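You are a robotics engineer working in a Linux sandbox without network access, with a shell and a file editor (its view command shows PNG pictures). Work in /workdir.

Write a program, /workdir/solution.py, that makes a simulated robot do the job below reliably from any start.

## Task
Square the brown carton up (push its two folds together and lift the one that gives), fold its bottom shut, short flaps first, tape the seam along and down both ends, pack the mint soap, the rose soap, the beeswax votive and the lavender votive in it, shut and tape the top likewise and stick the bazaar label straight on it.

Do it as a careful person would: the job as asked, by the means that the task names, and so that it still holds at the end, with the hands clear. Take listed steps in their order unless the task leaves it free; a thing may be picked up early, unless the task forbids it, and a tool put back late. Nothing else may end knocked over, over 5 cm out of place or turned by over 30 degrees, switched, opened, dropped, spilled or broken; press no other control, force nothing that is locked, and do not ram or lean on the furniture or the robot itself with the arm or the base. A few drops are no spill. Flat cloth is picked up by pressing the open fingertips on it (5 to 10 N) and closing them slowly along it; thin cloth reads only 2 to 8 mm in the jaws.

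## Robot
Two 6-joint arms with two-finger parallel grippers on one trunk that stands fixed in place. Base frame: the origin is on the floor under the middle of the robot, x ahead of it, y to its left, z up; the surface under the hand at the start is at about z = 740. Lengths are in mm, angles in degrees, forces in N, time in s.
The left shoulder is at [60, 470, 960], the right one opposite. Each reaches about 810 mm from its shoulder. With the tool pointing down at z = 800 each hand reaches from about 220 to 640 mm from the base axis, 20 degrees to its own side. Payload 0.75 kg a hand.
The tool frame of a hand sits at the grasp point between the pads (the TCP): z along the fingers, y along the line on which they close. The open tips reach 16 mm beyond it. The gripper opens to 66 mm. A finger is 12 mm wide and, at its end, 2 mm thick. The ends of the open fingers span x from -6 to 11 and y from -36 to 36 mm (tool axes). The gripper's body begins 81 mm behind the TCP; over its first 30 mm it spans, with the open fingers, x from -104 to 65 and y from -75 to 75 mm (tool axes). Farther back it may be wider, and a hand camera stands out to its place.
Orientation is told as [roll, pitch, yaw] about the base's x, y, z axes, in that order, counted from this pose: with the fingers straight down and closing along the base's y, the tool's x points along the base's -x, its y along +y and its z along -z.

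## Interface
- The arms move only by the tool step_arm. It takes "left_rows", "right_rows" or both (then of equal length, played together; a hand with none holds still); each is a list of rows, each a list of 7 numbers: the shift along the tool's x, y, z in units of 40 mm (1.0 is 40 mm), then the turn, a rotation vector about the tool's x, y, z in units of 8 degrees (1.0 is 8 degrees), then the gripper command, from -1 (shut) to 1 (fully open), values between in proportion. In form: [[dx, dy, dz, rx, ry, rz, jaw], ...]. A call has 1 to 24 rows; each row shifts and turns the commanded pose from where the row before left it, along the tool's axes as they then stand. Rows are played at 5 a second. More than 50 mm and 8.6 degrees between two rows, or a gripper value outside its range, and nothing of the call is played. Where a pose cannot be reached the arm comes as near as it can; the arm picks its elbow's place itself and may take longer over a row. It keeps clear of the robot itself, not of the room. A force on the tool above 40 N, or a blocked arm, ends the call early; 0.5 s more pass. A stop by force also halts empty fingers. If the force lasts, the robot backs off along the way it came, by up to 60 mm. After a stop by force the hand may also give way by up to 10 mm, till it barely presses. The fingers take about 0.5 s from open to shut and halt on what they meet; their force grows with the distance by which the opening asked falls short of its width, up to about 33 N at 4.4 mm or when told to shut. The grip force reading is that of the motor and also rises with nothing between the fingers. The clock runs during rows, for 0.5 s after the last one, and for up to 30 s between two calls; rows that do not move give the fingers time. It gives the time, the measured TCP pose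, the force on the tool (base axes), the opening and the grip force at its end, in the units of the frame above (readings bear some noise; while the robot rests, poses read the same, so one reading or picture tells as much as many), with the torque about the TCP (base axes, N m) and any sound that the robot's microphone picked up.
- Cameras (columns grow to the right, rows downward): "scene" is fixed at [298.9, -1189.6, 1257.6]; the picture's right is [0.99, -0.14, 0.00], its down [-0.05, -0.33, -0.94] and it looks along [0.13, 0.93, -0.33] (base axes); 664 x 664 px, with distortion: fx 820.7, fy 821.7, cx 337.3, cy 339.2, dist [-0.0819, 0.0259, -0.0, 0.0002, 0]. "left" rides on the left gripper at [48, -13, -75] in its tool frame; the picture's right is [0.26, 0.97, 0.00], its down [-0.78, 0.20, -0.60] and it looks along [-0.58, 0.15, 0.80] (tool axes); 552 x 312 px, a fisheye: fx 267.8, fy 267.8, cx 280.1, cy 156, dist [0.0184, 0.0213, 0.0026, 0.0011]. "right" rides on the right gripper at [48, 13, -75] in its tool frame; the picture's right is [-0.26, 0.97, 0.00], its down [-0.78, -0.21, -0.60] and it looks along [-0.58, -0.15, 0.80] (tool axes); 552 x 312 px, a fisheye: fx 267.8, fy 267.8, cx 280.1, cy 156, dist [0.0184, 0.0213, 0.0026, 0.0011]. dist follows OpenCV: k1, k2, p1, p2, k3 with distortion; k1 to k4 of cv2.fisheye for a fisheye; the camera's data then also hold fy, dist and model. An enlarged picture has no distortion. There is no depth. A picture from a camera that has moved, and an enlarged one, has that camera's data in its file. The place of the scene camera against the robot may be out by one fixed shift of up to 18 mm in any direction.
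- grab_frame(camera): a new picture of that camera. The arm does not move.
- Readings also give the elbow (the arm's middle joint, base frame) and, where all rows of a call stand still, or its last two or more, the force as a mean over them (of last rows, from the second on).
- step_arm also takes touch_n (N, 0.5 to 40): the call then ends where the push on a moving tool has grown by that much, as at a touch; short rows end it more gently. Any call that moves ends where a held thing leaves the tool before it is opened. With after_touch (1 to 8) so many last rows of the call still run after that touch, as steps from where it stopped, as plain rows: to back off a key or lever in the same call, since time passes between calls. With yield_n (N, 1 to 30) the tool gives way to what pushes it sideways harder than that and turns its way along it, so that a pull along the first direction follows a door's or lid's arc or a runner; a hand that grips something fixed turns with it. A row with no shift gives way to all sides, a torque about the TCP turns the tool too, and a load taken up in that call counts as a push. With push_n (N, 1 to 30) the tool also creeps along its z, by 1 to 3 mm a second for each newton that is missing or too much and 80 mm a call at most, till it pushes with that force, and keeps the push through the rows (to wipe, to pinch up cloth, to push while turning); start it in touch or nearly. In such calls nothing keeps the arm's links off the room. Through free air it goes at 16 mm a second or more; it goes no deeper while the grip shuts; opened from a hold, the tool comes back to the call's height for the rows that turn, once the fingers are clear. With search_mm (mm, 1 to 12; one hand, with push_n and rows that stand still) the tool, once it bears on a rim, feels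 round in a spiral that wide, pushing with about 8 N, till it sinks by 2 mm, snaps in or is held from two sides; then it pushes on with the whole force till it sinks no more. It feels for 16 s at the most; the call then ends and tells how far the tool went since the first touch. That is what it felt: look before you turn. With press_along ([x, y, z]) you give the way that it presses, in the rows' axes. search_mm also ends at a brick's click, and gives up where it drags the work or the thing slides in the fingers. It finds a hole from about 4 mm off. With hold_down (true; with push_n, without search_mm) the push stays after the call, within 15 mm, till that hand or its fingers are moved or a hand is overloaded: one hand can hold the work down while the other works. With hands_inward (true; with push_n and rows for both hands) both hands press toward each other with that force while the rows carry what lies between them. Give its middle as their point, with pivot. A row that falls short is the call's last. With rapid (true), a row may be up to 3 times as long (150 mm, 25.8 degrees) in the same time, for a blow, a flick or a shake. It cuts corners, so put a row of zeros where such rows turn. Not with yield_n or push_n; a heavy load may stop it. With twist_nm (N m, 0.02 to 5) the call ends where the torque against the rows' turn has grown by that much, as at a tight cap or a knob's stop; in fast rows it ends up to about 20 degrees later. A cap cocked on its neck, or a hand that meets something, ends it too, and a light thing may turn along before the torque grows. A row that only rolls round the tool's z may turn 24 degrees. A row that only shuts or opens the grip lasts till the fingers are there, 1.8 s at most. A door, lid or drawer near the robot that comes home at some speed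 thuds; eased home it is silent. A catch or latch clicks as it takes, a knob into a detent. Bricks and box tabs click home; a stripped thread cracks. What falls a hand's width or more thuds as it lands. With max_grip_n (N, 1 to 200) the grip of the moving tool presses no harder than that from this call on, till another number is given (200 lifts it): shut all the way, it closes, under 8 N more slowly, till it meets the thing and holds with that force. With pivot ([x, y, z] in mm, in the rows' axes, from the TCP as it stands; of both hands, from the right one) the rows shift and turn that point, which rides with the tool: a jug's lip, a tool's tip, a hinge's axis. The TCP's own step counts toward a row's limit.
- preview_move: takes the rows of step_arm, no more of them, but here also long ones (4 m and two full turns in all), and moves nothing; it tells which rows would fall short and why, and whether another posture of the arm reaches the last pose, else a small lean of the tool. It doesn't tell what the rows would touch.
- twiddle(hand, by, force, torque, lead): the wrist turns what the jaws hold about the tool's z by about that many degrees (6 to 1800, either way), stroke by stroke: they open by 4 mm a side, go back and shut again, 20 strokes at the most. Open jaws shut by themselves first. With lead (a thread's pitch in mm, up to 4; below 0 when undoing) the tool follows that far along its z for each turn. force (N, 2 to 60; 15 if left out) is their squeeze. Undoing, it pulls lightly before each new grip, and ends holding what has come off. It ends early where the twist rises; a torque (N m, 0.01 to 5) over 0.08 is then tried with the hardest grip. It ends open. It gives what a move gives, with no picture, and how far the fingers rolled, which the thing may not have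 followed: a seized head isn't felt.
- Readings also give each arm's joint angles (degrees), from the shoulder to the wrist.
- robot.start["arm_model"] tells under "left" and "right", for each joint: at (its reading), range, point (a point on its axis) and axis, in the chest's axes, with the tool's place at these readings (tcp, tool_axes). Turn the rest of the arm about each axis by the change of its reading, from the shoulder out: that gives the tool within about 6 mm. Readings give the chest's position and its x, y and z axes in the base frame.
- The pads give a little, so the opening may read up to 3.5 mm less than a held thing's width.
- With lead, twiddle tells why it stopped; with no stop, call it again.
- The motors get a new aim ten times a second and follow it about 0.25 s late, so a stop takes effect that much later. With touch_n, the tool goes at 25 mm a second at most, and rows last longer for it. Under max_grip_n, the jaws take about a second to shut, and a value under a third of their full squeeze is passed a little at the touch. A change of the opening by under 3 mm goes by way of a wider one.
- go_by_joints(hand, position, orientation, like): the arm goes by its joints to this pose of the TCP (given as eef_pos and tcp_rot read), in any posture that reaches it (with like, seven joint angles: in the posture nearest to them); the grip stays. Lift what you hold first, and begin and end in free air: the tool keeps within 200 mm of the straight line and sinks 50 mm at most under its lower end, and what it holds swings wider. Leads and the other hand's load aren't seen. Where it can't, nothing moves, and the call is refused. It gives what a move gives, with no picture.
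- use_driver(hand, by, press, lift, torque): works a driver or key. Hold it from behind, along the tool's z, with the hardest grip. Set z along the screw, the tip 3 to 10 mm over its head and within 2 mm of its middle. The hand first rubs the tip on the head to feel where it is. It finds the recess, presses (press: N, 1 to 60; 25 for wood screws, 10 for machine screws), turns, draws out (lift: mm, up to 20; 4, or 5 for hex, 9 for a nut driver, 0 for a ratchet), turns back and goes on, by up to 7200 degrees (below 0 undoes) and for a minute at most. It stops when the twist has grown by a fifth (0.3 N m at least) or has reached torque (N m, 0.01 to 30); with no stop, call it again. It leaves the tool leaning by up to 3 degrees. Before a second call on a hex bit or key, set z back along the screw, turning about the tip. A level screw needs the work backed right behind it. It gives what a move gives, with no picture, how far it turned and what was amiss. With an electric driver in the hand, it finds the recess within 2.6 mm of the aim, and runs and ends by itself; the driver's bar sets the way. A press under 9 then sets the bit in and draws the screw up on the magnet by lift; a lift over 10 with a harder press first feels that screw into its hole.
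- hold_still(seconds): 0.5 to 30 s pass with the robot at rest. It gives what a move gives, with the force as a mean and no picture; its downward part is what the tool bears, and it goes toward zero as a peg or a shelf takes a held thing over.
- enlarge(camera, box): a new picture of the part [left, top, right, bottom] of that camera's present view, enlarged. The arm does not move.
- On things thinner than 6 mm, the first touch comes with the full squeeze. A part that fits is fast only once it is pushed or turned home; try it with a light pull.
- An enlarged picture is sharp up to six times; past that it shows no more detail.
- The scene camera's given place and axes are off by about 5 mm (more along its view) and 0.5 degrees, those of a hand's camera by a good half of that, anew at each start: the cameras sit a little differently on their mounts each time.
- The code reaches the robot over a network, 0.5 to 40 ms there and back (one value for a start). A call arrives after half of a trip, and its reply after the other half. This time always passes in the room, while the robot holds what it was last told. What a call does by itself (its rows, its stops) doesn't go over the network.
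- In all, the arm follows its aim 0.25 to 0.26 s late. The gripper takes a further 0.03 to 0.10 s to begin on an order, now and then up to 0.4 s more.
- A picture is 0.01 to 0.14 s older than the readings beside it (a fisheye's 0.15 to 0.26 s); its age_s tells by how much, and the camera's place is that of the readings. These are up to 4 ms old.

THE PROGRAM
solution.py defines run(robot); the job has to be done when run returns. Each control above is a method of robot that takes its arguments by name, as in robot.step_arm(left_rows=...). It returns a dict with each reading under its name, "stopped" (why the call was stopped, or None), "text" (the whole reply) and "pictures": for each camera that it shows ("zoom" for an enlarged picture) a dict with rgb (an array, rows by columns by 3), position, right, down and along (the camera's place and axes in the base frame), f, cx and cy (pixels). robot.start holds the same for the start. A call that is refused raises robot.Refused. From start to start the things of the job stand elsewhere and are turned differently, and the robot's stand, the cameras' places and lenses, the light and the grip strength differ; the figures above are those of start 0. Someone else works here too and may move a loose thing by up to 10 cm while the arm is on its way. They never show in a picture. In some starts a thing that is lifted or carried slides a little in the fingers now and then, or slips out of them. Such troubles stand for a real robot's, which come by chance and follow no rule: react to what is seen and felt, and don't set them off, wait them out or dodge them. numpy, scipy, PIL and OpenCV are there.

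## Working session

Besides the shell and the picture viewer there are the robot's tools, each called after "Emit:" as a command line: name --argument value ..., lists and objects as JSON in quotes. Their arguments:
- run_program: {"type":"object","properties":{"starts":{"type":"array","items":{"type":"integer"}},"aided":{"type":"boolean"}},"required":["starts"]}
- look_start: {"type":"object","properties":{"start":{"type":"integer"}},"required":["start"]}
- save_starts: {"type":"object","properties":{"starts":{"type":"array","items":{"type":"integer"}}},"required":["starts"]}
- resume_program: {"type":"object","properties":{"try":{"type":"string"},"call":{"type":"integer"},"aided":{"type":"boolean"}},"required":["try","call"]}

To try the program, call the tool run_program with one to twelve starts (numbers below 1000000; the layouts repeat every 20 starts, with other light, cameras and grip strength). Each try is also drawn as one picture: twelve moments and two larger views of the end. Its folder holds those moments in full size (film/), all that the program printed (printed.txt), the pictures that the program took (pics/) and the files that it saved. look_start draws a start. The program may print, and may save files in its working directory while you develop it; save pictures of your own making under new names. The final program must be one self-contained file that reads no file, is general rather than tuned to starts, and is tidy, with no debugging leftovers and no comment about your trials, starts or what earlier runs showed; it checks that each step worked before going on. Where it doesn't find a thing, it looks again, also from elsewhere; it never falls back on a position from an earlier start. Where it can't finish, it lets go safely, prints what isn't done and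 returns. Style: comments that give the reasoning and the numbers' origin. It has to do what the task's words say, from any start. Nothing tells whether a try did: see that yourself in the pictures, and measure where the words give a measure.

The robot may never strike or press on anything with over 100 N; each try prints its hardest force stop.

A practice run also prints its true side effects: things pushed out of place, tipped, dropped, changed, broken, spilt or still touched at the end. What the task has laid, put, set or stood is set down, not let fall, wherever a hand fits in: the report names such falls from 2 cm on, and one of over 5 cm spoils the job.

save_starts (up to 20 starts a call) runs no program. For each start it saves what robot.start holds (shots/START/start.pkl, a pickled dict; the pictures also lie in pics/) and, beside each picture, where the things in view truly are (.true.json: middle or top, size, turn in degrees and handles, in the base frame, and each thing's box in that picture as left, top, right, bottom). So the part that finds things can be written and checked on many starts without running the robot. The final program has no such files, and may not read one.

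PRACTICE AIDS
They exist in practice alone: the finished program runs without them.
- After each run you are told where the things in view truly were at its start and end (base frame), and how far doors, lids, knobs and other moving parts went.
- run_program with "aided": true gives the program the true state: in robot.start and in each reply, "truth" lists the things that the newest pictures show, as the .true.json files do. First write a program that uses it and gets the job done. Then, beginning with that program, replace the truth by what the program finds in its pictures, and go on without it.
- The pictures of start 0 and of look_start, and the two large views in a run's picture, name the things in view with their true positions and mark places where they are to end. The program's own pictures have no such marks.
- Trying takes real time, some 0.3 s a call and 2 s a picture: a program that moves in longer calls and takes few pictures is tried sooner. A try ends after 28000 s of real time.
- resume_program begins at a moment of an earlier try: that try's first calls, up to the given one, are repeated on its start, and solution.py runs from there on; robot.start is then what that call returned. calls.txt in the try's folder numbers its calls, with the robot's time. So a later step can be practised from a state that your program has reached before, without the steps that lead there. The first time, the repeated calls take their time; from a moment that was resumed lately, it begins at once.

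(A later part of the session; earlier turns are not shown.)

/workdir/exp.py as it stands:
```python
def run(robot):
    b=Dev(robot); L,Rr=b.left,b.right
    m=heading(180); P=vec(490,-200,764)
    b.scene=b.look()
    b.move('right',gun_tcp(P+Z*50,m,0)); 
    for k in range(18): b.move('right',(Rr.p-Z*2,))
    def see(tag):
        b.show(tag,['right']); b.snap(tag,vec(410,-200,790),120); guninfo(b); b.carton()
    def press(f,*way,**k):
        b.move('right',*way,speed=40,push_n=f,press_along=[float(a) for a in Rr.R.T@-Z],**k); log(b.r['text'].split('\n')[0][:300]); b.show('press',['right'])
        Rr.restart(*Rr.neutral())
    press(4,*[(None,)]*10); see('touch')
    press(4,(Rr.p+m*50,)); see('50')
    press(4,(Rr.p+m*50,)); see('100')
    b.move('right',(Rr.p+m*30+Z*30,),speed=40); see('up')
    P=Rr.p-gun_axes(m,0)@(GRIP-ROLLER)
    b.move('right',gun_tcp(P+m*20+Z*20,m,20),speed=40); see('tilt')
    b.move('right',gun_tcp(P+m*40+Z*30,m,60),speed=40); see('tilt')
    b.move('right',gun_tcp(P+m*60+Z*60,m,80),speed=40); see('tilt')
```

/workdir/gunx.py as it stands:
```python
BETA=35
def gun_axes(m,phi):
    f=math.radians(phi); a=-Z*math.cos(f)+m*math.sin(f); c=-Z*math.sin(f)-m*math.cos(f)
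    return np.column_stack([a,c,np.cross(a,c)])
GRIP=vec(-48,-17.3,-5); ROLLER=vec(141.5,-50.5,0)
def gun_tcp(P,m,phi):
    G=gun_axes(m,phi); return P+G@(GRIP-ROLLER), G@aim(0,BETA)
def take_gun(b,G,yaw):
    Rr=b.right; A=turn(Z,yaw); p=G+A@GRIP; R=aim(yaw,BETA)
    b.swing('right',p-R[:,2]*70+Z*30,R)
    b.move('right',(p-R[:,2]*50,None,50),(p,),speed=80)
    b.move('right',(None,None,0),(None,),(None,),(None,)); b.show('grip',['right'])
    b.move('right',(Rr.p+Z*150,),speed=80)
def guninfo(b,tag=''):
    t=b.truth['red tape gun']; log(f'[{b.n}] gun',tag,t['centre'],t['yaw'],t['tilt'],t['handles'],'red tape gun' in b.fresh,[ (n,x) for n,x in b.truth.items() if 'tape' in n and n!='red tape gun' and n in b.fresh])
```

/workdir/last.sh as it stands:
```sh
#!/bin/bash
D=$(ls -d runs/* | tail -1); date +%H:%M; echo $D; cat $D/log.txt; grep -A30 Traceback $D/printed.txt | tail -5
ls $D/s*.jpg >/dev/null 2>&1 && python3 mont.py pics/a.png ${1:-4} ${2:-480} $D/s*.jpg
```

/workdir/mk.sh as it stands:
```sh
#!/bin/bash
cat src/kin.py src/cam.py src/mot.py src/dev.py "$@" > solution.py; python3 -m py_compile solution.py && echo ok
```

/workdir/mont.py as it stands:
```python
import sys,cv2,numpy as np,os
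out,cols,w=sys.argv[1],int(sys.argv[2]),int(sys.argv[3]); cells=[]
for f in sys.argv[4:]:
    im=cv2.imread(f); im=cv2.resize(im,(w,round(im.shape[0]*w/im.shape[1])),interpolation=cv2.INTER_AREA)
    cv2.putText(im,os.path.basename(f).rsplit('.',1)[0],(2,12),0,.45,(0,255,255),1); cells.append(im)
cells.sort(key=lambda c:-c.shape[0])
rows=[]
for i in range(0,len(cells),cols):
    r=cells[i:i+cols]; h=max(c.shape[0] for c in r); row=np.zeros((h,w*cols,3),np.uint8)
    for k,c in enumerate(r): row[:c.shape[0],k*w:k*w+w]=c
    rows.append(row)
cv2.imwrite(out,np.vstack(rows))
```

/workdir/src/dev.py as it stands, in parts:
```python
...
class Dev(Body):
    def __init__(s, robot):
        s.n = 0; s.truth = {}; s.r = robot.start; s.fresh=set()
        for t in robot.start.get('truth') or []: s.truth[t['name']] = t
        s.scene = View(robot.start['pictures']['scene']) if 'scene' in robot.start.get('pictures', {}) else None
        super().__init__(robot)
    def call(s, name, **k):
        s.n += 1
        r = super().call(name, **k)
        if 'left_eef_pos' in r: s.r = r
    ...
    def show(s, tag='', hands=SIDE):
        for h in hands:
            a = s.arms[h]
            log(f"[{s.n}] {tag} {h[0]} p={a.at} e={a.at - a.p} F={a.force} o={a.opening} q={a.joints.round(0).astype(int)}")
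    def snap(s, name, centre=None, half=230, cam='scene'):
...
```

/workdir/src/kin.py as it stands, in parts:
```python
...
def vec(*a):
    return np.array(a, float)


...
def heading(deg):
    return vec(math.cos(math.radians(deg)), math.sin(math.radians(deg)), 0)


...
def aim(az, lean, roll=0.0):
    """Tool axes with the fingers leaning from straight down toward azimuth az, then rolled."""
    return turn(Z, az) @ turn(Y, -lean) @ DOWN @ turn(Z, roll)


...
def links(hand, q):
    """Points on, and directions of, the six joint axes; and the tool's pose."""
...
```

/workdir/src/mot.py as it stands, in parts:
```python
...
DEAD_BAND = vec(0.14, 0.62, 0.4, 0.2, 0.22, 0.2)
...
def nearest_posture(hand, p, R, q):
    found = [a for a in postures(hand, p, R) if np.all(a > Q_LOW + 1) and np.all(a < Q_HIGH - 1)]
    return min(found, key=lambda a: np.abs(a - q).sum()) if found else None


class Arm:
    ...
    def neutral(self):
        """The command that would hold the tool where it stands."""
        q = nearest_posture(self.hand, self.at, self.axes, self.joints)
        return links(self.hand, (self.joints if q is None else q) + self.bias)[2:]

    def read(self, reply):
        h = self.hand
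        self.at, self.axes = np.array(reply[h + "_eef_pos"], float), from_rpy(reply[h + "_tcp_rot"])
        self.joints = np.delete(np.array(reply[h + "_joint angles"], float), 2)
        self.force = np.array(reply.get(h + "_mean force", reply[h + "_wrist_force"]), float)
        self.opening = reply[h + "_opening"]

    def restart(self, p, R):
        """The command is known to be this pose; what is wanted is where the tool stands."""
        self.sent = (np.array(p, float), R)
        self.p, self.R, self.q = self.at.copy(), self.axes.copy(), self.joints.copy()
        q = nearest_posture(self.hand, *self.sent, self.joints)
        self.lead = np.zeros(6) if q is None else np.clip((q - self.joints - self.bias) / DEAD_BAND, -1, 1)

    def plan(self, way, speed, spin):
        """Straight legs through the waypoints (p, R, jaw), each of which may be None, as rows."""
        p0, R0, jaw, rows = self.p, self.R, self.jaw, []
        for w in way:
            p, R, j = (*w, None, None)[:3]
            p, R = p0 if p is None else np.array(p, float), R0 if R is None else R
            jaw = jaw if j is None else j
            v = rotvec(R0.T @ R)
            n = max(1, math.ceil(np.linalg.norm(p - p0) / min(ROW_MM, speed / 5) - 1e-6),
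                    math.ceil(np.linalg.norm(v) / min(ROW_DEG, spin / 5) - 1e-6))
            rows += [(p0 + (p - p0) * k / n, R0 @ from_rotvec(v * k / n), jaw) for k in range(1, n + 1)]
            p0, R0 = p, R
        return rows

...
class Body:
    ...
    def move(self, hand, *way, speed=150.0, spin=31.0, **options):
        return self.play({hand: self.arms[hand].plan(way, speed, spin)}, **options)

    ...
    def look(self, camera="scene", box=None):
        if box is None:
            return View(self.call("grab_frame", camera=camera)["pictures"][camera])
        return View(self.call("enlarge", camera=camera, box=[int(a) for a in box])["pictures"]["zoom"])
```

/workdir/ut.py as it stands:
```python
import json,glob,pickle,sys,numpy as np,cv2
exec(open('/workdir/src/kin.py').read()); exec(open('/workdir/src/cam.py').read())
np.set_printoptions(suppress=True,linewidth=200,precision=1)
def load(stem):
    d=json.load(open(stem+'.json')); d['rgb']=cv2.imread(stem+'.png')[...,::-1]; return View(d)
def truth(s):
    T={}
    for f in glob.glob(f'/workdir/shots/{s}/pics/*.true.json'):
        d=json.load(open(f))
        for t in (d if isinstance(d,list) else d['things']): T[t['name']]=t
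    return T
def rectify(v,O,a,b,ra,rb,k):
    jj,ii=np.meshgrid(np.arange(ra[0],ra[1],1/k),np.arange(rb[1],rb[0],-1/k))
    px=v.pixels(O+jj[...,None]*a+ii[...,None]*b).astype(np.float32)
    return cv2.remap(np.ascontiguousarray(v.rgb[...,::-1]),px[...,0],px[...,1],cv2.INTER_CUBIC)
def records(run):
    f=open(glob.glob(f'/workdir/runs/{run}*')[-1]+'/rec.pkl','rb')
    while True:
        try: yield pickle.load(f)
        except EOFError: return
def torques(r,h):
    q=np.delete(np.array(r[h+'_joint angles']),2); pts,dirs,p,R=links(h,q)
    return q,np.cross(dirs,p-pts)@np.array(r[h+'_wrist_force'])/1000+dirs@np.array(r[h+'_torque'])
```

```bash
cd /workdir && ./last.sh 4 360; python3 - <<'E'
from ut import *
np.set_printoptions(precision=2)
q0=None
for n,name,k,r in records('021'):
    if name=='step_arm':
        q,t=torques(r,'right'); print(n,r['right_eef_pos'][2],'dq',(q-q0) if q0 is not None else '', 'tau',t); q0=q
E
```

```text
18:24
runs/021_start13
t: 40.0
[21] press r p=[ 526.5 -193.1  994.7] e=[ 3.3  1.9 27.2] F=[ 0.7 -0.2  7.4] o=25.7 q=[13 27 82 61 67 82]
[21] touch r p=[ 526.5 -193.1  994.7] e=[0. 0. 0.] F=[ 0.7 -0.2  7.4] o=25.7 q=[13 27 82 61 67 82]
[22] gun  [515.0, -219.0, 887.0] -150.0 79 [[523.0, -202.0, 980.0]] True []
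[22]  bbf=0 bw=178 fbf=0 ftf=0 lbf=0 ltf=0 lw=2 rbf=0 ([460.0, -50.0, 746.0], -90.0, 2)
t: 42.0
[23] press r p=[ 477.5 -194.4  975.8] e=[  1.   -1.3 -18.9] F=[11.3  3.2  5.4] o=26.1 q=[15 20 97 65 63 74]
[23] 50 r p=[ 477.5 -194.4  975.8] e=[0. 0. 0.] F=[11.3  3.2  5.4] o=26.1 q=[15 20 97 65 63 74]
[24] gun  [464.0, -242.0, 879.0] -130.0 67 [[475.0, -206.0, 966.0]] True []
[24]  bbf=0 bw=178 fbf=0 ftf=0 lbf=0 ltf=0 lw=2 rbf=0 ([460.0, -50.0, 746.0], -90.0, 2)
t: 44.0
[25] press r p=[ 424.8 -193.8  963.3] e=[ -2.7   0.6 -12.5] F=[9.5 2.3 2.1] o=25.3 q=[ 17  13 110  69  58  67]
[25] 100 r p=[ 424.8 -193.8  963.3] e=[0. 0. 0.] F=[9.5 2.3 2.1] o=25.3 q=[ 17  13 110  69  58  67]
[26] gun  [419.0, -258.0, 876.0] -115.0 58 [[424.0, -207.0, 957.0]] True []
[26]  bbf=0 bw=178 fbf=0 ftf=0 lbf=0 ltf=0 lw=2 rw=2 ([460.0, -50.0, 746.0], -90.0, 2)
[27] up r p=[ 390.4 -197.2  986.2] e=[-4.4 -3.4 -7.1] F=[ 9.4  2.9 -5.1] o=23.8 q=[ 18   5 116  67  58  69]
[28] gun  [401.0, -246.0, 888.0] -104.0 67 [[393.0, -210.0, 975.0]] True []
[28]  bbf=0 bw=178 fbf=0 ftf=0 lbf=0 ltf=0 lw=2 rbf=0 ([460.0, -50.0, 746.0], -90.0, 2)
[29] tilt r p=[ 432.8 -195.6  984.5] e=[-4.8 -1.8 -6. ] F=[-9.  -1.5 -3.1] o=22.4 q=[15 20 96 59 75 92]
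[30] gun  [417.0, -189.0, 872.0] 161.0 98 [[430.0, -202.0, 966.0]] True []
[30]  bbf=0 bw=178 fbf=0 ftf=0 lbf=0 ltf=0 lw=2 rbf=-0 ([460.0, -49.0, 742.0], -88.0, 0)
  [31] STOP stopped in row 13 (right hand): the held thing left the tool; the commanded  [ 490.8 -197.6  913.7]
[31] tilt r p=[ 490.8 -197.6  913.7] e=[0. 0. 0.] F=[14.8  2.8 -5.2] o=22.2 q=[ 12  48  68  63  95 115]
[32] gun  [423.0, -204.0, 836.0] 180.0 92 [[483.0, -206.0, 909.0]] True []
[32]  btf=0 bw=178 fbf=0 ftf=0 lbf=0 ltf=0 lw=2 rw=2 ([460.0, -49.0, 746.0], -88.0, 2)
[33] tilt r p=[ 495.2 -194.   871.6] e=[ 1.2 -0.2  7.6] F=[-12.5  -2.4   3. ] o=23.6 q=[ 12  64  55  73 106 137]
[34] gun  [404.0, -210.0, 826.0] -175.0 94 [[487.0, -204.0, 872.0]] True []
[34]  btf=0 bw=178 fbf=0 lbf=0 ltf=0 lw=2 rtf=0 rw=2 ([460.0, -49.0, 746.0], -88.0, 2)
2 1015.0 dq  tau [-0.    3.99  2.86 -1.13 -0.    0.14]
3 1014.6 dq [ 0.   0.   0.4  0.7 -0.5 -0.5] tau [-2.16  0.29 -2.35  0.49 -1.94  0.12]
4 1014.5 dq [-0.1  0.   0.1  0.2  0.  -0.1] tau [-0.59 -0.77 -1.39  0.5  -0.47  0.17]
5 1014.5 dq [ 0.   0.   0.   0.1  0.  -0.1] tau [ 0.03 -1.18 -0.65  0.27  0.21  0.14]
6 1014.2 dq [ 0.   0.1  0.1  0.3 -0.1 -0.3] tau [-0.37 -1.52 -0.95  0.41  0.28  0.16]
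7 1014.0 dq [ 0.   0.   0.2  0.4 -0.2 -0.2] tau [-0.53 -2.42 -2.23  1.   -0.22  0.19]
8 1013.9 dq [ 0.   0.   0.1  0.2  0.  -0.1] tau [ 0.   -2.44 -1.99  1.03  0.01  0.23]
9 1013.3 dq [ 0.   0.   0.2  0.2 -0.4 -0.1] tau [-0.66 -3.62 -2.94  1.46 -0.11  0.23]
10 1013.3 dq [ 0.   0.   0.   0.1 -0.2  0. ] tau [-0.74 -3.24 -2.85  1.35 -0.27  0.25]
11 1011.2 dq [ 0.   0.   0.4  0.1 -0.2  0. ] tau [-0.08 -3.72 -2.68  1.47  0.2   0.34]
12 1011.0 dq [ 0.   0.1  0.   0.2 -0.2 -0.1] tau [-0.64 -4.01 -3.1   1.54 -0.04  0.32]
13 1006.7 dq [0.  0.3 0.2 0.  0.  0. ] tau [-0.22 -3.02 -2.22  1.36  0.2   0.4 ]
14 1004.3 dq [ 0.   0.1  0.2  0.1 -0.2 -0.1] tau [ 0.04 -2.88 -2.    1.33  0.32  0.46]
15 1002.1 dq [ 0.   0.1  0.4  0.  -0.1  0. ] tau [-0.6  -2.83 -2.05  1.16  0.23  0.44]
16 1001.9 dq [ 0.   0.1  0.   0.2 -0.1 -0.2] tau [-0.05 -3.31 -2.32  1.38  0.32  0.44]
17 999.2 dq [ 0.   0.2  0.3  0.2 -0.3 -0.1] tau [-0.28 -3.75 -2.96  1.53  0.08  0.45]
18 998.9 dq [ 0.   0.   0.   0.2 -0.1  0. ] tau [-0.61 -3.42 -2.79  1.51  0.03  0.57]
19 996.3 dq [ 0.   0.2  0.3  0.1 -0.2  0. ] tau [-0.06 -3.49 -2.47  1.51  0.36  0.62]
20 995.0 dq [ 0.   0.1  0.1  0.1 -0.1 -0.1] tau [-0.91 -3.63 -2.56  1.5   0.26  0.68]
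21 994.7 dq [ 0.   0.   0.   0.  -0.1  0. ] tau [-0.21 -2.73 -1.67  1.22  0.37  0.62]
23 975.8 dq [ 1.3 -6.9 15.1  3.5 -4.5 -8.1] tau [-1.62 -1.68 -3.88  1.57 -1.38  0.47]
25 963.3 dq [ 2.1 -7.  13.6  4.1 -4.3 -6.9] tau [-1.64 -0.33 -2.78  1.04 -1.2   0.36]
27 986.2 dq [ 1.4 -7.9  5.4 -2.1 -0.2  1.8] tau [-1.66  2.39 -0.94  0.27 -1.85  0.15]
29 984.5 dq [ -2.8  14.2 -20.3  -7.7  16.9  22.8] tau [ 1.71  1.08  2.98 -0.89  1.39  0.08]
31 913.7 dq [ -3.4  28.3 -27.9   3.7  19.9  23.4] tau [-2.72  1.92 -1.81  0.41 -2.92  0.03]
33 871.6 dq [ -0.4  15.9 -12.4  10.1  11.2  21.3] tau [ 2.34 -0.67  1.23 -0.86  2.05 -0.2 ]
```

View /workdir/pics/a.png

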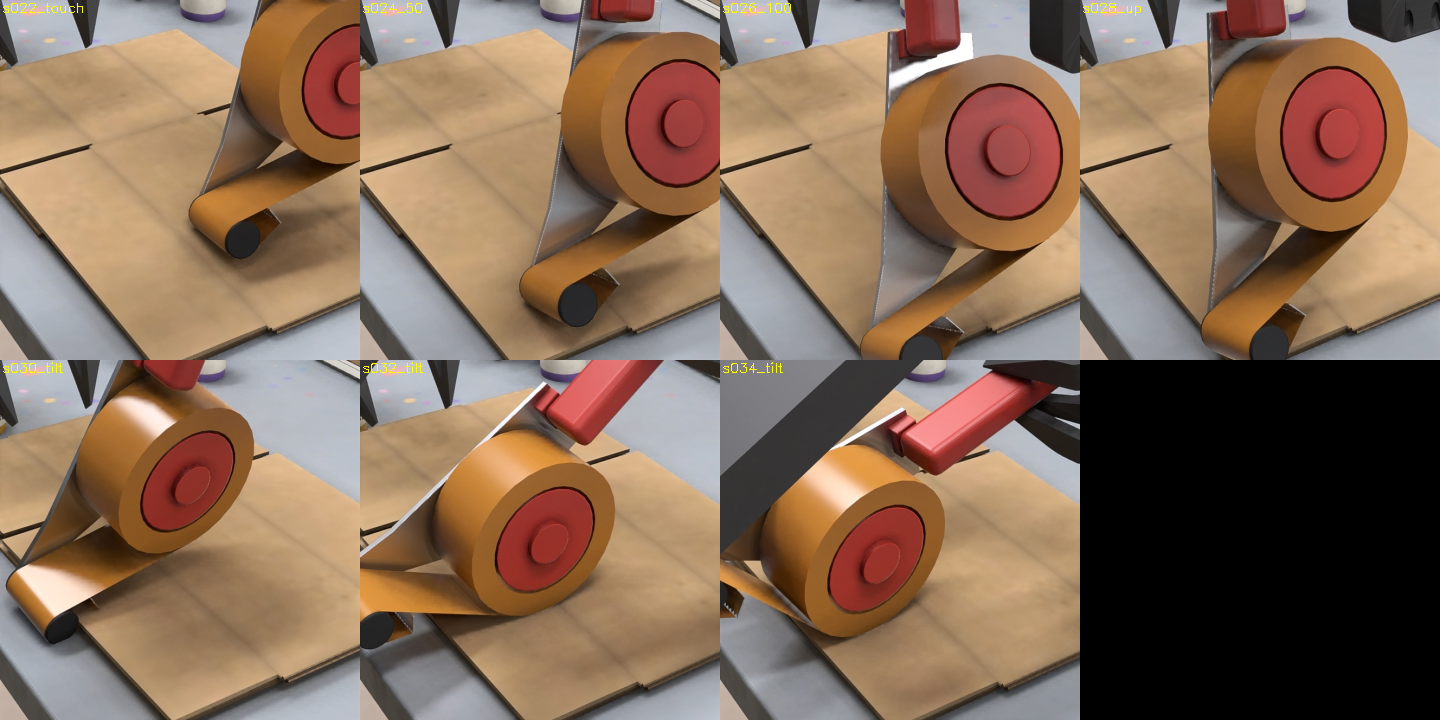

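```bash
cd /workdir && python3 - <<'E'
s=open('src/dev.py').read()
s=s.replace("""        super().__init__(robot)
""","""        super().__init__(robot)
        for h,a in s.arms.items():
            if robot.start[h+'_gripper_force']>5 and a.opening<60: a.jaw=0
""",1)
open('src/dev.py','w').write(s)
E
sed -i "s/b.move('right',gun_tcp(P+Z\*50,m,0)); /b.move('right',gun_tcp(P+Z*40,m,0)); /; s/range(18)/range(14)/; s/log(b.r\['text'\].split('.n')\[0\]\[:300\]); //" exp.py; ./mk.sh gunx.py exp.py
```

```text
ok
```

Emit:
resume_program --try "020_start13" --call 13 --aided true

```text
start 13: the program ran to its end; ended at 49 s after 30 calls; force stops 0; side effects: bazaar gun is still touched; picture: runs/022_start13/film.png
truly, at the start (base frame, mm): brown carton middle [460.0, -50.0, 742.0], turned -90.0 degrees; mint soap middle [413.0, 246.0, 753.0], turned -174.0 degrees; brown carton inside top [415.0, -50.0, 818.0], turned -90.0 degrees; rose soap middle [516.0, 263.0, 753.0], turned -86.0 degrees; beeswax votive middle [401.0, 97.0, 758.0], turned 82.0 degrees; lavender votive middle [643.0, 102.0, 758.0], turned 173.0 degrees; bazaar label middle [625.0, 220.0, 815.0], turned -90.0 degrees; brown carton front bottom flap middle [371.0, -50.0, 742.0], turned to 0.0 degrees (shut 90.0, open 0.0); brown carton left bottom flap middle [375.0, -15.0, 748.0], turned to 0.0 degrees (shut 90.0, open 0.0); brown carton back bottom flap middle [371.0, -200.0, 751.0], turned to 0.0 degrees (shut 90.0, open 0.0); brown carton left wall middle [460.0, -15.0, 748.0], turned to 2.0 degrees (shut 90.0, open 0.0); brown carton back wall middle [460.0, -200.0, 751.0], turned to 178.0 degrees (shut 90.0, open 0.0); brown carton right bottom flap middle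 [375.0, -235.0, 744.0], turned to -0.0 degrees (shut 90.0, open 0.0); label feeder middle [651.0, 220.0, 777.0], turned -90.0 degrees; brown carton right wall middle [460.0, -235.0, 744.0], turned to 2.0 degrees (shut 90.0, open 0.0); brown carton left top flap middle [545.0, -15.0, 748.0], turned to 0.0 degrees (shut 90.0, open 0.0)
truly, at the end (base frame, mm): brown carton middle [460.0, -50.0, 746.0], turned -90.0 degrees; mint soap middle [413.0, 246.0, 753.0], turned -174.0 degrees; brown carton inside top [415.0, -53.0, 822.0], turned -90.0 degrees; rose soap middle [516.0, 263.0, 753.0], turned -86.0 degrees; beeswax votive middle [401.0, 97.0, 758.0], turned 82.0 degrees; bazaar label middle [625.0, 220.0, 815.0], turned -90.0 degrees; brown carton left bottom flap middle [375.0, -15.0, 753.0], turned to 0.0 degrees (shut 90.0, open 0.0); red tape gun middle [454.0, -202.0, 822.0], turned 179.0 degrees; brown carton left wall middle [460.0, -15.0, 753.0], turned to 2.0 degrees (shut 90.0, open 0.0); brown carton front bottom flap middle [371.0, -50.0, 746.0], turned to 0.0 degrees (shut 90.0, open 0.0); brown carton back wall middle [460.0, -200.0, 749.0], turned to 178.0 degrees (shut 90.0, open 0.0); brown carton back top flap middle [549.0, -200.0, 749.0], turned to 0.0 degrees (shut 90.0, open 0.0); brown carton right wall middle [460.0, -236.0, 742.0], turned to 2.0 degrees (shut 90.0, open 0.0); brown carton right top flap middle [545.0, -235.0, 742.0], turned to 0.0 degrees (shut 90.0, open 0.0); brown carton left top flap middle [545.0, -15.0, 753.0], turned to 0.0 degrees (shut 90.0, open 0.0); brown carton front top flap middle [549.0, -50.0, 746.0], turned to 0.0 degrees (shut 90.0, open 0.0)
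truly, parts that move: brown carton front bottom flap turns from 90 (shut) to 0 (open) degrees: 0 at the start, 0 to 0 on the way, 0 at the end; brown carton left bottom flap turns from 90 (shut) to 0 (open) degrees: 0 at the start, 0 to 0 on the way, 0 at the end; brown carton back bottom flap turns from 90 (shut) to 0 (open) degrees: 0 at the start, 0 to 0.4 on the way, 0.4 at the end; brown carton left wall turns from 90 (shut) to 0 (open) degrees: 2 at the start, 2 to 2 on the way, 2 at the end; brown carton back wall turns from 90 (shut) to 0 (open) degrees: 178 at the start, 178 to 178 on the way, 178 at the end; brown carton right bottom flap turns from 90 (shut) to 0 (open) degrees: -0 at the start, -0 to -0 on the way, 0 at the end; brown carton right wall turns from 90 (shut) to 0 (open) degrees: 2 at the start, 2 to 2 on the way, 2 at the end; brown carton left top flap turns from 90 (shut) to 0 (open) degrees: 0 at the start, 0 to 0 on the way, 0 at the end
```

```bash
cd /workdir && ./last.sh 4 360; python3 - <<'E'
from ut import *
np.set_printoptions(precision=2)
q0=None
for n,name,k,r in records('022'):
    if name=='step_arm':
        q,t=torques(r,'right'); print(n,r['right_eef_pos'][2],'dq',(q-q0) if q0 is not None else '', 'tau',t); q0=q
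    if 'push_n' in k: T=r['text']
print(T[-400:])
E
```

```text
18:26
runs/022_start13
[17] press r p=[ 526.4 -195.2  949.7] e=[  3.2  -0.2 -15.8] F=[ 1.1 -0.7  0.1] o=21.8 q=[13 30 84 62 65 74]
[17] touch r p=[ 526.4 -195.2  949.7] e=[0. 0. 0.] F=[ 1.1 -0.7  0.1] o=21.8 q=[13 30 84 62 65 74]
[18] gun  [549.0, -200.0, 907.0] 65.0 94 [[528.0, -206.0, 1000.0]] True []
[18]  bbf=0 btf=0 bw=178 fbf=0 ftf=0 lbf=0 ltf=0 lw=2 ([460.0, -50.0, 744.0], -90.0, 1)
[19] press r p=[ 480.6 -194.6  949.1] e=[ 4.2  0.6 -0.6] F=[9.7 2.  3.8] o=21.8 q=[15 23 98 66 61 68]
[19] 50 r p=[ 480.6 -194.6  949.1] e=[0. 0. 0.] F=[9.7 2.  3.8] o=21.8 q=[15 23 98 66 61 68]
[20] gun  [503.0, -199.0, 906.0] 73.0 95 [[483.0, -206.0, 999.0]] True []
[20]  bbf=0 btf=0 bw=178 fbf=-0 ftf=0 lbf=0 ltf=0 lw=2 ([460.0, -50.0, 746.0], -90.0, 2)
[21] press r p=[ 429.5 -194.4  949.7] e=[-1.1  0.2  0.6] F=[9.8 0.8 4.7] o=21.8 q=[ 17  15 111  71  57  63]
[21] 100 r p=[ 429.5 -194.4  949.7] e=[0. 0. 0.] F=[9.8 0.8 4.7] o=21.8 q=[ 17  15 111  71  57  63]
[22] gun  [453.0, -198.0, 907.0] 62.0 95 [[431.0, -206.0, 1000.0]] True []
[22]  bbf=0 bw=178 fbf=-0 ftf=0 lbf=0 ltf=0 lw=2 rw=2 ([460.0, -50.0, 746.0], -90.0, 2)
[23] up r p=[ 391.6 -195.3  967.3] e=[ -7.9  -0.9 -12.4] F=[10.3  2.7 -7.2] o=21.8 q=[ 18   8 117  68  57  66]
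[24] gun  [414.0, -200.0, 925.0] 68.0 94 [[395.0, -206.0, 1017.0]] True []
[24]  bbf=0 bw=178 fbf=0 ftf=0 lbf=0 ltf=0 lw=2 rbf=0 ([460.0, -50.0, 742.0], -90.0, 0)
[25] tilt r p=[ 434.8 -194.7  965.7] e=[ -7.5  -0.3 -11.2] F=[-9.1 -1.9 -3.8] o=21.8 q=[16 22 96 59 74 91]
[26] gun  [439.0, -200.0, 920.0] 176.0 92 [[454.0, -203.0, 1014.0]] True []
[26]  bbf=0 bw=178 fbf=0 ftf=0 lbf=0 ltf=0 lw=2 rw=2 ([460.0, -50.0, 742.0], -90.0, 0)
[27] tilt r p=[ 499. -194.  874.] e=[ -8.    0.4 -12.2] F=[-13.9  -2.7  -0.4] o=21.8 q=[ 12  58  59  64  99 122]
[28] gun  [472.0, -201.0, 840.0] 179.0 92 [[543.0, -204.0, 903.0]] True []
[28]  btf=0 bw=178 fbf=0 lbf=0 ltf=0 lw=2 rtf=0 rw=2 ([460.0, -50.0, 742.0], -90.0, 0)
[29] tilt r p=[ 492.3 -194.4  841.7] e=[-6.4  0.  -8.7] F=[-12.7  -3.    3.8] o=21.8 q=[ 12  68  52  72 107 137]
[30] gun  [454.0, -202.0, 822.0] 179.0 92 [[543.0, -205.0, 856.0]] True []
[30]  btf=0 bw=178 fbf=0 lbf=0 ltf=0 lw=2 rtf=0 rw=2 ([460.0, -50.0, 746.0], -90.0, 2)
2 999.8 dq  tau [-0.44  5.04  2.84 -1.26 -0.63  0.12]
3 1000.0 dq [ 0.   0.   0.  -0.1  0.  -0.5] tau [-1.64  2.84  0.03 -0.34 -1.56  0.13]
4 998.3 dq [ 0.   0.   0.3  0.1 -0.3 -0.3] tau [-0.75  0.82 -0.19 -0.2  -0.44  0.03]
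5 997.3 dq [ 0.   0.   0.1  0.1 -0.1 -0.2] tau [-1.07  0.9  -0.14 -0.26 -0.46  0.04]
6 996.4 dq [ 0.   0.   0.3  0.1 -0.2 -0.3] tau [-0.45  0.63 -0.14 -0.16 -0.25  0.01]
7 994.5 dq [ 0.   0.   0.3  0.1 -0.1 -0.4] tau [-0.22  0.76  0.   -0.16 -0.22  0.03]
8 993.5 dq [ 0.   0.1  0.   0.1 -0.1 -0.1] tau [-0.19  0.54  0.46 -0.36  0.26  0.02]
9 992.8 dq [ 0.   0.1  0.2  0.1 -0.1 -0.4] tau [-0.29  0.13 -0.26 -0.01 -0.08  0.04]
10 990.8 dq [ 0.   0.1  0.2  0.1 -0.2 -0.3] tau [-0.12 -0.32 -0.31 -0.01  0.11  0.03]
11 988.8 dq [ 0.   0.2  0.   0.1 -0.2 -0.2] tau [-0.47  0.16 -0.03 -0.15  0.05  0.05]
12 987.0 dq [ 0.   0.1  0.2  0.1 -0.1 -0.3] tau [-0.15  0.44  0.43 -0.3   0.24  0.06]
13 985.1 dq [ 0.   0.2  0.1  0.1 -0.2 -0.2] tau [-0.03 -0.02 -0.27  0.02 -0.    0.03]
14 982.6 dq [ 0.   0.1  0.2  0.1 -0.1 -0.2] tau [ 0.14  0.6   0.54 -0.31  0.31  0.01]
15 980.8 dq [ 0.   0.1  0.2  0.1 -0.2 -0.5] tau [ 0.34 -0.49 -0.5   0.16  0.13  0.01]
16 978.7 dq [ 0.   0.3  0.1  0.1 -0.2 -0.2] tau [-0.32 -0.04 -0.12 -0.12  0.1   0.  ]
17 949.7 dq [ 0.   2.4  1.9  1.9 -2.1 -4.2] tau [-0.25  0.21 -0.22 -0.06 -0.06  0.02]
19 949.1 dq [ 1.3 -7.6 13.9  4.8 -4.  -5.7] tau [-1.59 -1.59 -3.44  1.13 -1.21  0.12]
21 949.7 dq [ 2.  -8.  12.9  4.1 -3.8 -5.9] tau [-2.21 -1.88 -3.89  1.29 -1.14  0.1 ]
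23 967.3 dq [ 1.8 -7.3  5.8 -2.2 -0.3  3.7] tau [-1.88  3.1  -0.69  0.05 -2.05  0.11]
25 965.7 dq [ -3.   14.3 -21.   -9.   17.7  24.9] tau [ 1.57  1.42  3.16 -1.09  1.22 -0.02]
27 874.0 dq [ -3.4  35.9 -37.1   5.1  24.8  31.3] tau [ 2.56  1.07  2.5  -1.37  2.03 -0.19]
29 841.7 dq [-0.3 10.4 -6.6  7.2  7.5 14.5] tau [ 2.15 -0.52  1.35 -0.84  2.22 -0.09]
.6, 56.8, -87.1]
right_wrist_force: [9.8, 0.8, 4.7]
right_torque: [-0.04, 0.25, 0.2]
right_opening: 21.8
right_gripper_force: 26.0
right_joint angles: [16.7, 14.9, 0.0, 111.0, 70.6, 57.1, 62.6]
right_elbow: [189.1, -427.8, 1233.3]
right joints allow a turn about the tool's z of: [110.0, -230.0]
chest position: [0.0, 0.0, 960.1]
chest axes: [[1.0, 0.0, 0.0001], [0.0, 1.0, 0.0], [-0.0001, 0.0, 1.0]]
```

View /workdir/pics/a.png

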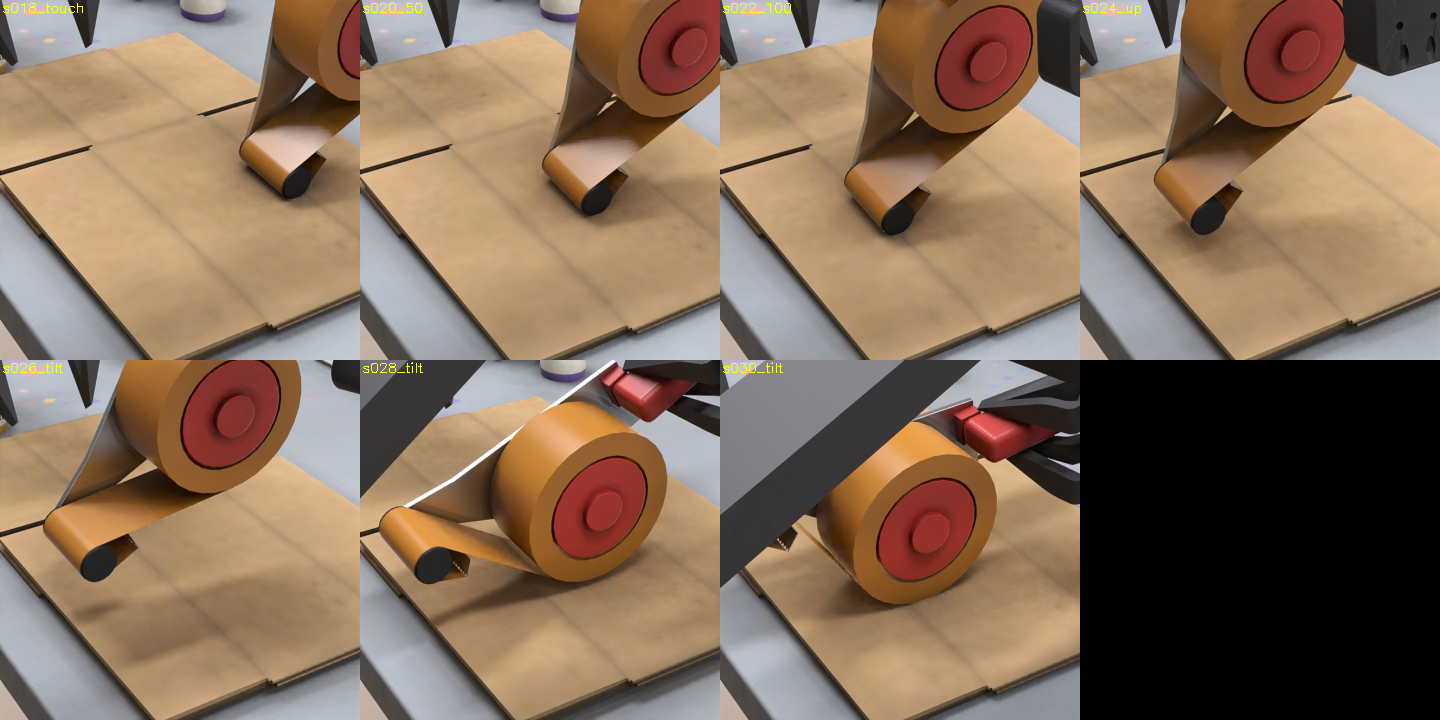

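```bash
cd /workdir && python3 - <<'E'
s=open('src/mot.py').read()
s=s.replace("""    def plan(self, way""","""    def resync(self):
        \"\"\"After a move through free air: the command must be the one that leaves the tool here.\"\"\"
        q = nearest_posture(self.hand, self.at, self.axes, self.joints)
        self.sent = links(self.hand, (self.joints if q is None else q) + self.bias + self.lead * DEAD_BAND)[2:]

    def plan(self, way""")
open('src/mot.py','w').write(s)
s=open('gunx.py').read()
s=s.replace("G=gun_axes(m,phi); return P+G@(GRIP-ROLLER), G@aim(0,BETA)","G=gun_axes(m,phi); return P+G@(GRIP-ROLLER), G@aim(0,BETA+4)")
open('gunx.py','w').write(s)
E
cat > exp.py <<'E'
def run(robot):
    b=Dev(robot); L,Rr=b.left,b.right
    Rr.bias+=vec(0,-.35,-.2,0,0,0); Rr.restart(*Rr.neutral())
    m=heading(180)
    b.scene=b.look()
    def see(tag):
        b.show(tag,['right']); b.snap(tag,vec(450,-180,790),110); guninfo(b)
    def press(f,*way,**k):
        b.move('right',*way,speed=30,push_n=f,press_along=[float(a) for a in Rr.R.T@-Z],**k)
        Rr.restart(*Rr.neutral())
    for phi,f,y in((0,5,-200),(-45,5,-180),(30,8,-200)):
        P=vec(470,y,764)
        b.move('right',gun_tcp(P+Z*25,m,phi),gun_tcp(P+Z*10,m,phi))
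        press(f,*[(None,)]*12); 
        press(f,(Rr.p+m*50,)); see('50')
        b.move('right',(Rr.p+m*20+Z*35,),speed=40); Rr.resync(); see('up')
E
./mk.sh gunx.py exp.py
```

```text
ok
```

Emit:
resume_program --try "020_start13" --call 13 --aided true

```text
start 13: the program crashed; ended at 40 s after 13 calls; force stops 0; side effects: bazaar gun is still touched; picture: runs/023_start13/film.png
truly, at the start (base frame, mm): brown carton middle [460.0, -50.0, 742.0], turned -90.0 degrees; mint soap middle [413.0, 246.0, 753.0], turned -174.0 degrees; brown carton inside top [415.0, -50.0, 818.0], turned -90.0 degrees; rose soap middle [516.0, 263.0, 753.0], turned -86.0 degrees; beeswax votive middle [401.0, 97.0, 758.0], turned 82.0 degrees; lavender votive middle [643.0, 102.0, 758.0], turned 173.0 degrees; bazaar label middle [625.0, 220.0, 815.0], turned -90.0 degrees; brown carton front bottom flap middle [371.0, -50.0, 742.0], turned to 0.0 degrees (shut 90.0, open 0.0); brown carton left bottom flap middle [375.0, -15.0, 748.0], turned to 0.0 degrees (shut 90.0, open 0.0); brown carton back bottom flap middle [371.0, -200.0, 751.0], turned to 0.0 degrees (shut 90.0, open 0.0); brown carton left wall middle [460.0, -15.0, 748.0], turned to 2.0 degrees (shut 90.0, open 0.0); brown carton back wall middle [460.0, -200.0, 751.0], turned to 178.0 degrees (shut 90.0, open 0.0); brown carton right bottom flap middle [375.0, -235.0, 744.0], turned to -0.0 degrees (shut 90.0, open 0.0); label feeder middle [651.0, 220.0, 777.0], turned -90.0 degrees; brown carton right wall middle [460.0, -235.0, 744.0], turned to 2.0 degrees (shut 90.0, open 0.0); brown carton left top flap middle [545.0, -15.0, 748.0], turned to 0.0 degrees (shut 90.0, open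 0.0)
truly, at the end (base frame, mm): brown carton middle [460.0, -50.0, 742.0], turned -90.0 degrees; brown carton inside top [415.0, -50.0, 818.0], turned -90.0 degrees; rose soap middle [516.0, 263.0, 753.0], turned -86.0 degrees; lavender votive middle [643.0, 102.0, 758.0], turned 173.0 degrees; bazaar label middle [625.0, 220.0, 815.0], turned -90.0 degrees; red tape gun middle [341.0, -186.0, 904.0], turned -3.0 degrees; brown carton left bottom flap middle [375.0, -15.0, 748.0], turned to 0.0 degrees (shut 90.0, open 0.0); brown carton left wall middle [460.0, -15.0, 748.0], turned to 2.0 degrees (shut 90.0, open 0.0); brown carton front bottom flap middle [371.0, -50.0, 742.0], turned to -0.0 degrees (shut 90.0, open 0.0); brown carton left top flap middle [545.0, -15.0, 748.0], turned to 0.0 degrees (shut 90.0, open 0.0); brown carton front top flap middle [549.0, -50.0, 742.0], turned to 0.0 degrees (shut 90.0, open 0.0); brown carton back bottom flap middle [371.0, -200.0, 751.0], turned to 0.0 degrees (shut 90.0, open 0.0); brown carton back wall middle [460.0, -200.0, 751.0], turned to 178.0 degrees (shut 90.0, open 0.0); brown carton right bottom flap middle [375.0, -235.0, 744.0], turned to 0.0 degrees (shut 90.0, open 0.0); brown carton right wall middle [460.0, -235.0, 744.0], turned to 2.0 degrees (shut 90.0, open 0.0); brown carton back top flap middle [549.0, -200.0, 751.0], turned to 0.0 degrees (shut 90.0, open 0.0)
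truly, parts that move: brown carton front bottom flap turns from 90 (shut) to 0 (open) degrees: 0 at the start, 0 to 0 on the way, -0 at the end; brown carton left bottom flap turns from 90 (shut) to 0 (open) degrees: 0 at the start, 0 to 0 on the way, 0 at the end; brown carton back bottom flap turns from 90 (shut) to 0 (open) degrees: 0 at the start, 0 to 0 on the way, 0 at the end; brown carton left wall turns from 90 (shut) to 0 (open) degrees: 2 at the start, 2 to 2 on the way, 2 at the end; brown carton back wall turns from 90 (shut) to 0 (open) degrees: 178 at the start, 178 to 178 on the way, 178 at the end; brown carton right bottom flap turns from 90 (shut) to 0 (open) degrees: -0 at the start, -0 to -0 on the way, 0 at the end; brown carton right wall turns from 90 (shut) to 0 (open) degrees: 2 at the start, 2 to 2 on the way, 2 at the end; brown carton left top flap turns from 90 (shut) to 0 (open) degrees: 0 at the start, 0 to 0 on the way, 0 at the end
Traceback (most recent call last):
  File "solution.py", line 458, in run
    b.move('right',gun_tcp(P+Z*25,m,phi),gun_tcp(P+Z*10,m,phi))
    ~~~~~~^^^^^^^^^^^^^^^^^^^^^^^^^^^^^^^^^^^^^^^^^^^^^^^^^^^^^
  File "solution.py", line 300, in move
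    return self.play({hand: self.arms[hand].plan(way, speed, spin)}, **options)
           ~~~~~~~~~^^^^^^^^^^^^^^^^^^^^^^^^^^^^^^^^^^^^^^^^^^^^^^^^^^^^^^^^^^^
  File "solution.py", line 406, in play
    r = super().play(rows, **k)
  File "solution.py", line 288, in play
    steps = {h: self.arms[h].commands(r + r[-1:] * (n - len(r))) for h, r in rows.items()}
                ~~~~~~~~~~~~~~~~~~~~~^^^^^^^^^^^^^^^^^^^^^^^^^^^
  File "solution.py", line 233, in commands
    raise Trouble(f"the {self.hand} arm cannot reach {np.round(p)} that way")
<run_path>.Trouble: the right arm cannot reach [ 594. -195.  937.] that way
```

```bash
cd /workdir && ./last.sh 3 440
```

```text
18:27
runs/023_start13
[4] 50 r p=[ 461.2 -194.9  948.7] e=[0. 0. 0.] F=[ 9.1 -0.3  5.2] o=21.8 q=[ 16  19 102  63  58  71]
[5] gun  [483.0, -202.0, 906.0] 34.0 91 [[463.0, -204.0, 999.0]] True []
[6] up r p=[ 433.7 -194.6  969.3] e=[ -7.5   0.3 -14.4] F=[11.4  3.3 -7.5] o=21.8 q=[ 18  13 106  60  59  75]
[7] gun  [455.0, -202.0, 926.0] -16.0 90 [[436.0, -202.0, 1020.0]] True []
[10] 50 r p=[ 313.  -169.1  900.2] e=[0. 0. 0.] F=[3.4 1.2 5.9] o=22.5 q=[ 41   6 149 154  43 -44]
[11] gun  [369.0, -181.0, 889.0] -3.0 88 [[283.0, -177.0, 931.0]] True []
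[12] up r p=[ 288.5 -174.   922.6] e=[ -4.5  -4.9 -12.6] F=[  6.6   5.8 -11.7] o=22.0 q=[ 45  -4 152 154  34 -36]
[13] gun  [341.0, -186.0, 904.0] -3.0 91 [[263.0, -182.0, 958.0]] True []
    steps = {h: self.arms[h].commands(r + r[-1:] * (n - len(r))) for h, r in rows.items()}
                ~~~~~~~~~~~~~~~~~~~~~^^^^^^^^^^^^^^^^^^^^^^^^^^^
  File "solution.py", line 233, in commands
    raise Trouble(f"the {self.hand} arm cannot reach {np.round(p)} that way")
<run_path>.Trouble: the right arm cannot reach [ 594. -195.  937.] that way
```

View /workdir/pics/a.png

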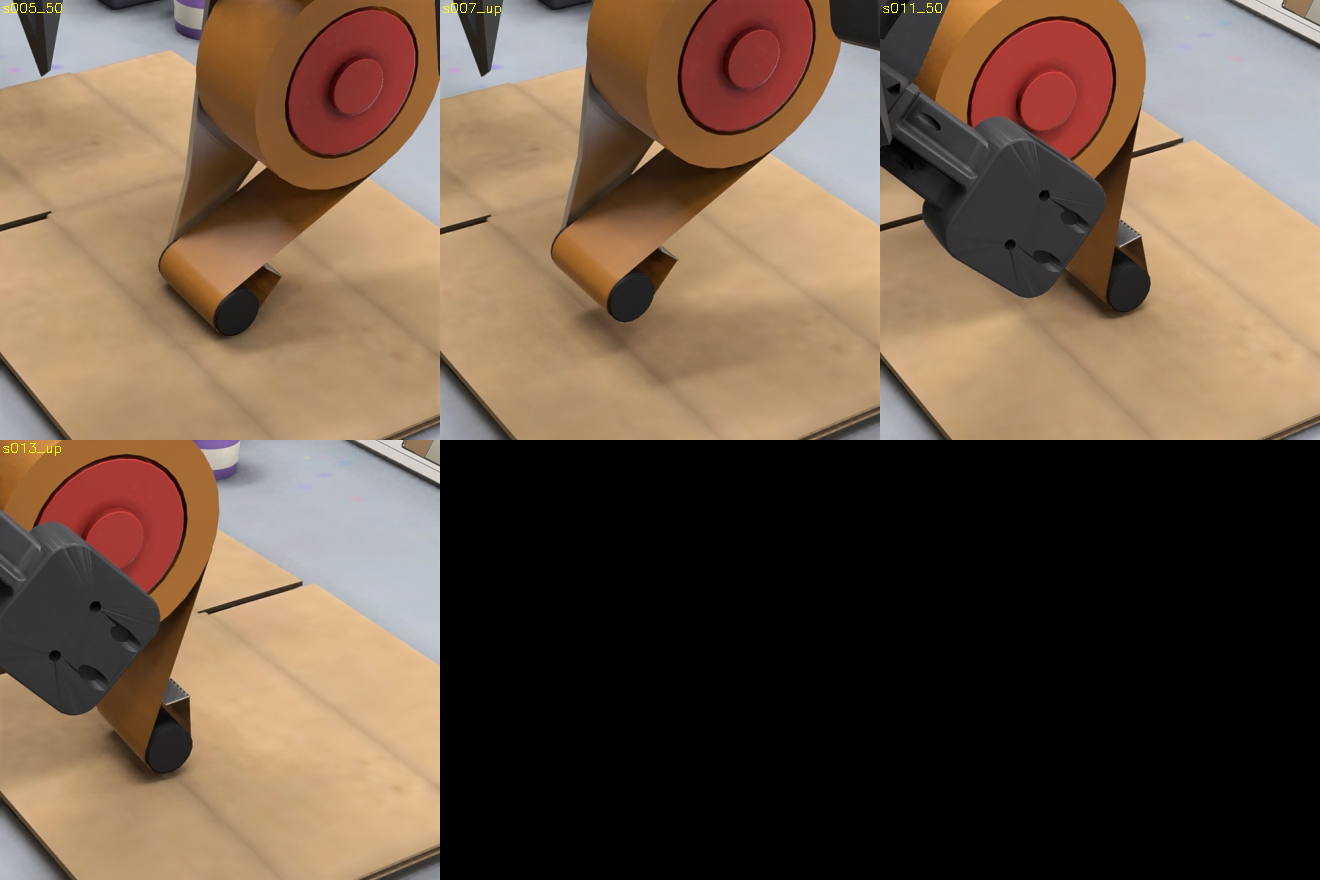

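```bash
cd /workdir && cat > exp.py <<'E'
def run(robot):
    b=Dev(robot); L,Rr=b.left,b.right
    Rr.bias+=vec(0,-.35,-.2,0,0,0); Rr.restart(*Rr.neutral())
    m=heading(180)
    b.scene=b.look()
    def see(tag,P):
        b.show(tag,['right']); b.snap(tag,P+Z*20,90); guninfo(b)
    def press(f,*way,**k):
        b.move('right',*way,speed=20,push_n=f,press_along=[float(a) for a in Rr.R.T@-Z],**k)
        Rr.restart(*Rr.neutral())
    for phi,f,P in((34,8,vec(410,-190,764)),(-20,16,vec(480,-190,764)),(10,8,vec(430,-360,752)),(-65,5,vec(560,-190,764))):
        b.move('right',(Rr.p+Z*20,),gun_tcp(P+Z*35,m,phi),gun_tcp(P+Z*10,m,phi))
        press(f,*[(None,)]*20); 
        press(f,(Rr.p+m*40,)); see('50',P+m*20)
        b.move('right',(Rr.p+m*20+Z*45,),speed=40); Rr.resync(); see('up',P+m*20)
E
./mk.sh gunx.py exp.py
```

```text
ok
```

Emit:
resume_program --try "020_start13" --call 13 --aided true

```text
start 13: the program ran to its end; ended at 70 s after 25 calls; force stops 0; side effects: bazaar gun is still touched; picture: runs/024_start13/film.png
truly, at the start (base frame, mm): brown carton middle [460.0, -50.0, 742.0], turned -90.0 degrees; mint soap middle [413.0, 246.0, 753.0], turned -174.0 degrees; brown carton inside top [415.0, -50.0, 818.0], turned -90.0 degrees; rose soap middle [516.0, 263.0, 753.0], turned -86.0 degrees; beeswax votive middle [401.0, 97.0, 758.0], turned 82.0 degrees; lavender votive middle [643.0, 102.0, 758.0], turned 173.0 degrees; bazaar label middle [625.0, 220.0, 815.0], turned -90.0 degrees; brown carton front bottom flap middle [371.0, -50.0, 742.0], turned to 0.0 degrees (shut 90.0, open 0.0); brown carton left bottom flap middle [375.0, -15.0, 748.0], turned to 0.0 degrees (shut 90.0, open 0.0); brown carton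 back bottom flap middle [371.0, -200.0, 751.0], turned to 0.0 degrees (shut 90.0, open 0.0); brown carton left wall middle [460.0, -15.0, 748.0], turned to 2.0 degrees (shut 90.0, open 0.0); brown carton back wall middle [460.0, -200.0, 751.0], turned to 178.0 degrees (shut 90.0, open 0.0); brown carton right bottom flap middle [375.0, -235.0, 744.0], turned to -0.0 degrees (shut 90.0, open 0.0); label feeder middle [651.0, 220.0, 777.0], turned -90.0 degrees; brown carton right wall middle [460.0, -235.0, 744.0], turned to 2.0 degrees (shut 90.0, open 0.0); brown carton left top flap middle [545.0, -15.0, 748.0], turned to 0.0 degrees (shut 90.0, open 0.0)
truly, at the end (base frame, mm): brown carton middle [460.0, -50.0, 742.0], turned -90.0 degrees; mint soap middle [413.0, 246.0, 753.0], turned -174.0 degrees; brown carton inside top [415.0, -50.0, 818.0], turned -90.0 degrees; lavender votive middle [643.0, 102.0, 758.0], turned 173.0 degrees; bazaar label middle [625.0, 220.0, 815.0], turned -90.0 degrees; brown carton left bottom flap middle [375.0, -15.0, 748.0], turned to 0.0 degrees (shut 90.0, open 0.0); brown carton left wall middle [460.0, -15.0, 748.0], turned to 2.0 degrees (shut 90.0, open 0.0); red tape gun middle [414.0, -198.0, 884.0], turned -4.0 degrees; brown carton front bottom flap middle [371.0, -50.0, 742.0], turned to -0.0 degrees (shut 90.0, open 0.0); brown carton back bottom flap middle [371.0, -200.0, 751.0], turned to 0.4 degrees (shut 90.0, open 0.0); brown carton left top flap middle [545.0, -15.0, 748.0], turned to 0.0 degrees (shut 90.0, open 0.0); brown carton right bottom flap middle [375.0, -235.0, 744.0], turned to -0.0 degrees (shut 90.0, open 0.0); brown carton back wall middle [460.0, -200.0, 751.0], turned to 178.0 degrees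 (shut 90.0, open 0.0); brown carton right wall middle [460.0, -235.0, 744.0], turned to 2.0 degrees (shut 90.0, open 0.0); brown carton back top flap middle [549.0, -200.0, 751.0], turned to 0.4 degrees (shut 90.0, open 0.0); brown carton right top flap middle [545.0, -235.0, 744.0], turned to -0.0 degrees (shut 90.0, open 0.0)
truly, parts that move: brown carton front bottom flap turns from 90 (shut) to 0 (open) degrees: 0 at the start, 0 to 0 on the way, -0 at the end; brown carton left bottom flap turns from 90 (shut) to 0 (open) degrees: 0 at the start, 0 to 0 on the way, 0 at the end; brown carton back bottom flap turns from 90 (shut) to 0 (open) degrees: 0 at the start, 0 to 0.4 on the way, 0.4 at the end; brown carton left wall turns from 90 (shut) to 0 (open) degrees: 2 at the start, 2 to 2 on the way, 2 at the end; brown carton back wall turns from 90 (shut) to 0 (open) degrees: 178 at the start, 178 to 178 on the way, 178 at the end; brown carton right bottom flap turns from 90 (shut) to 0 (open) degrees: -0 at the start, -0 to -0 on the way, -0 at the end; brown carton right wall turns from 90 (shut) to 0 (open) degrees: 2 at the start, 2 to 2 on the way, 2 at the end; brown carton left top flap turns from 90 (shut) to 0 (open) degrees: 0 at the start, 0 to 0 on the way, 0 at the end
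```

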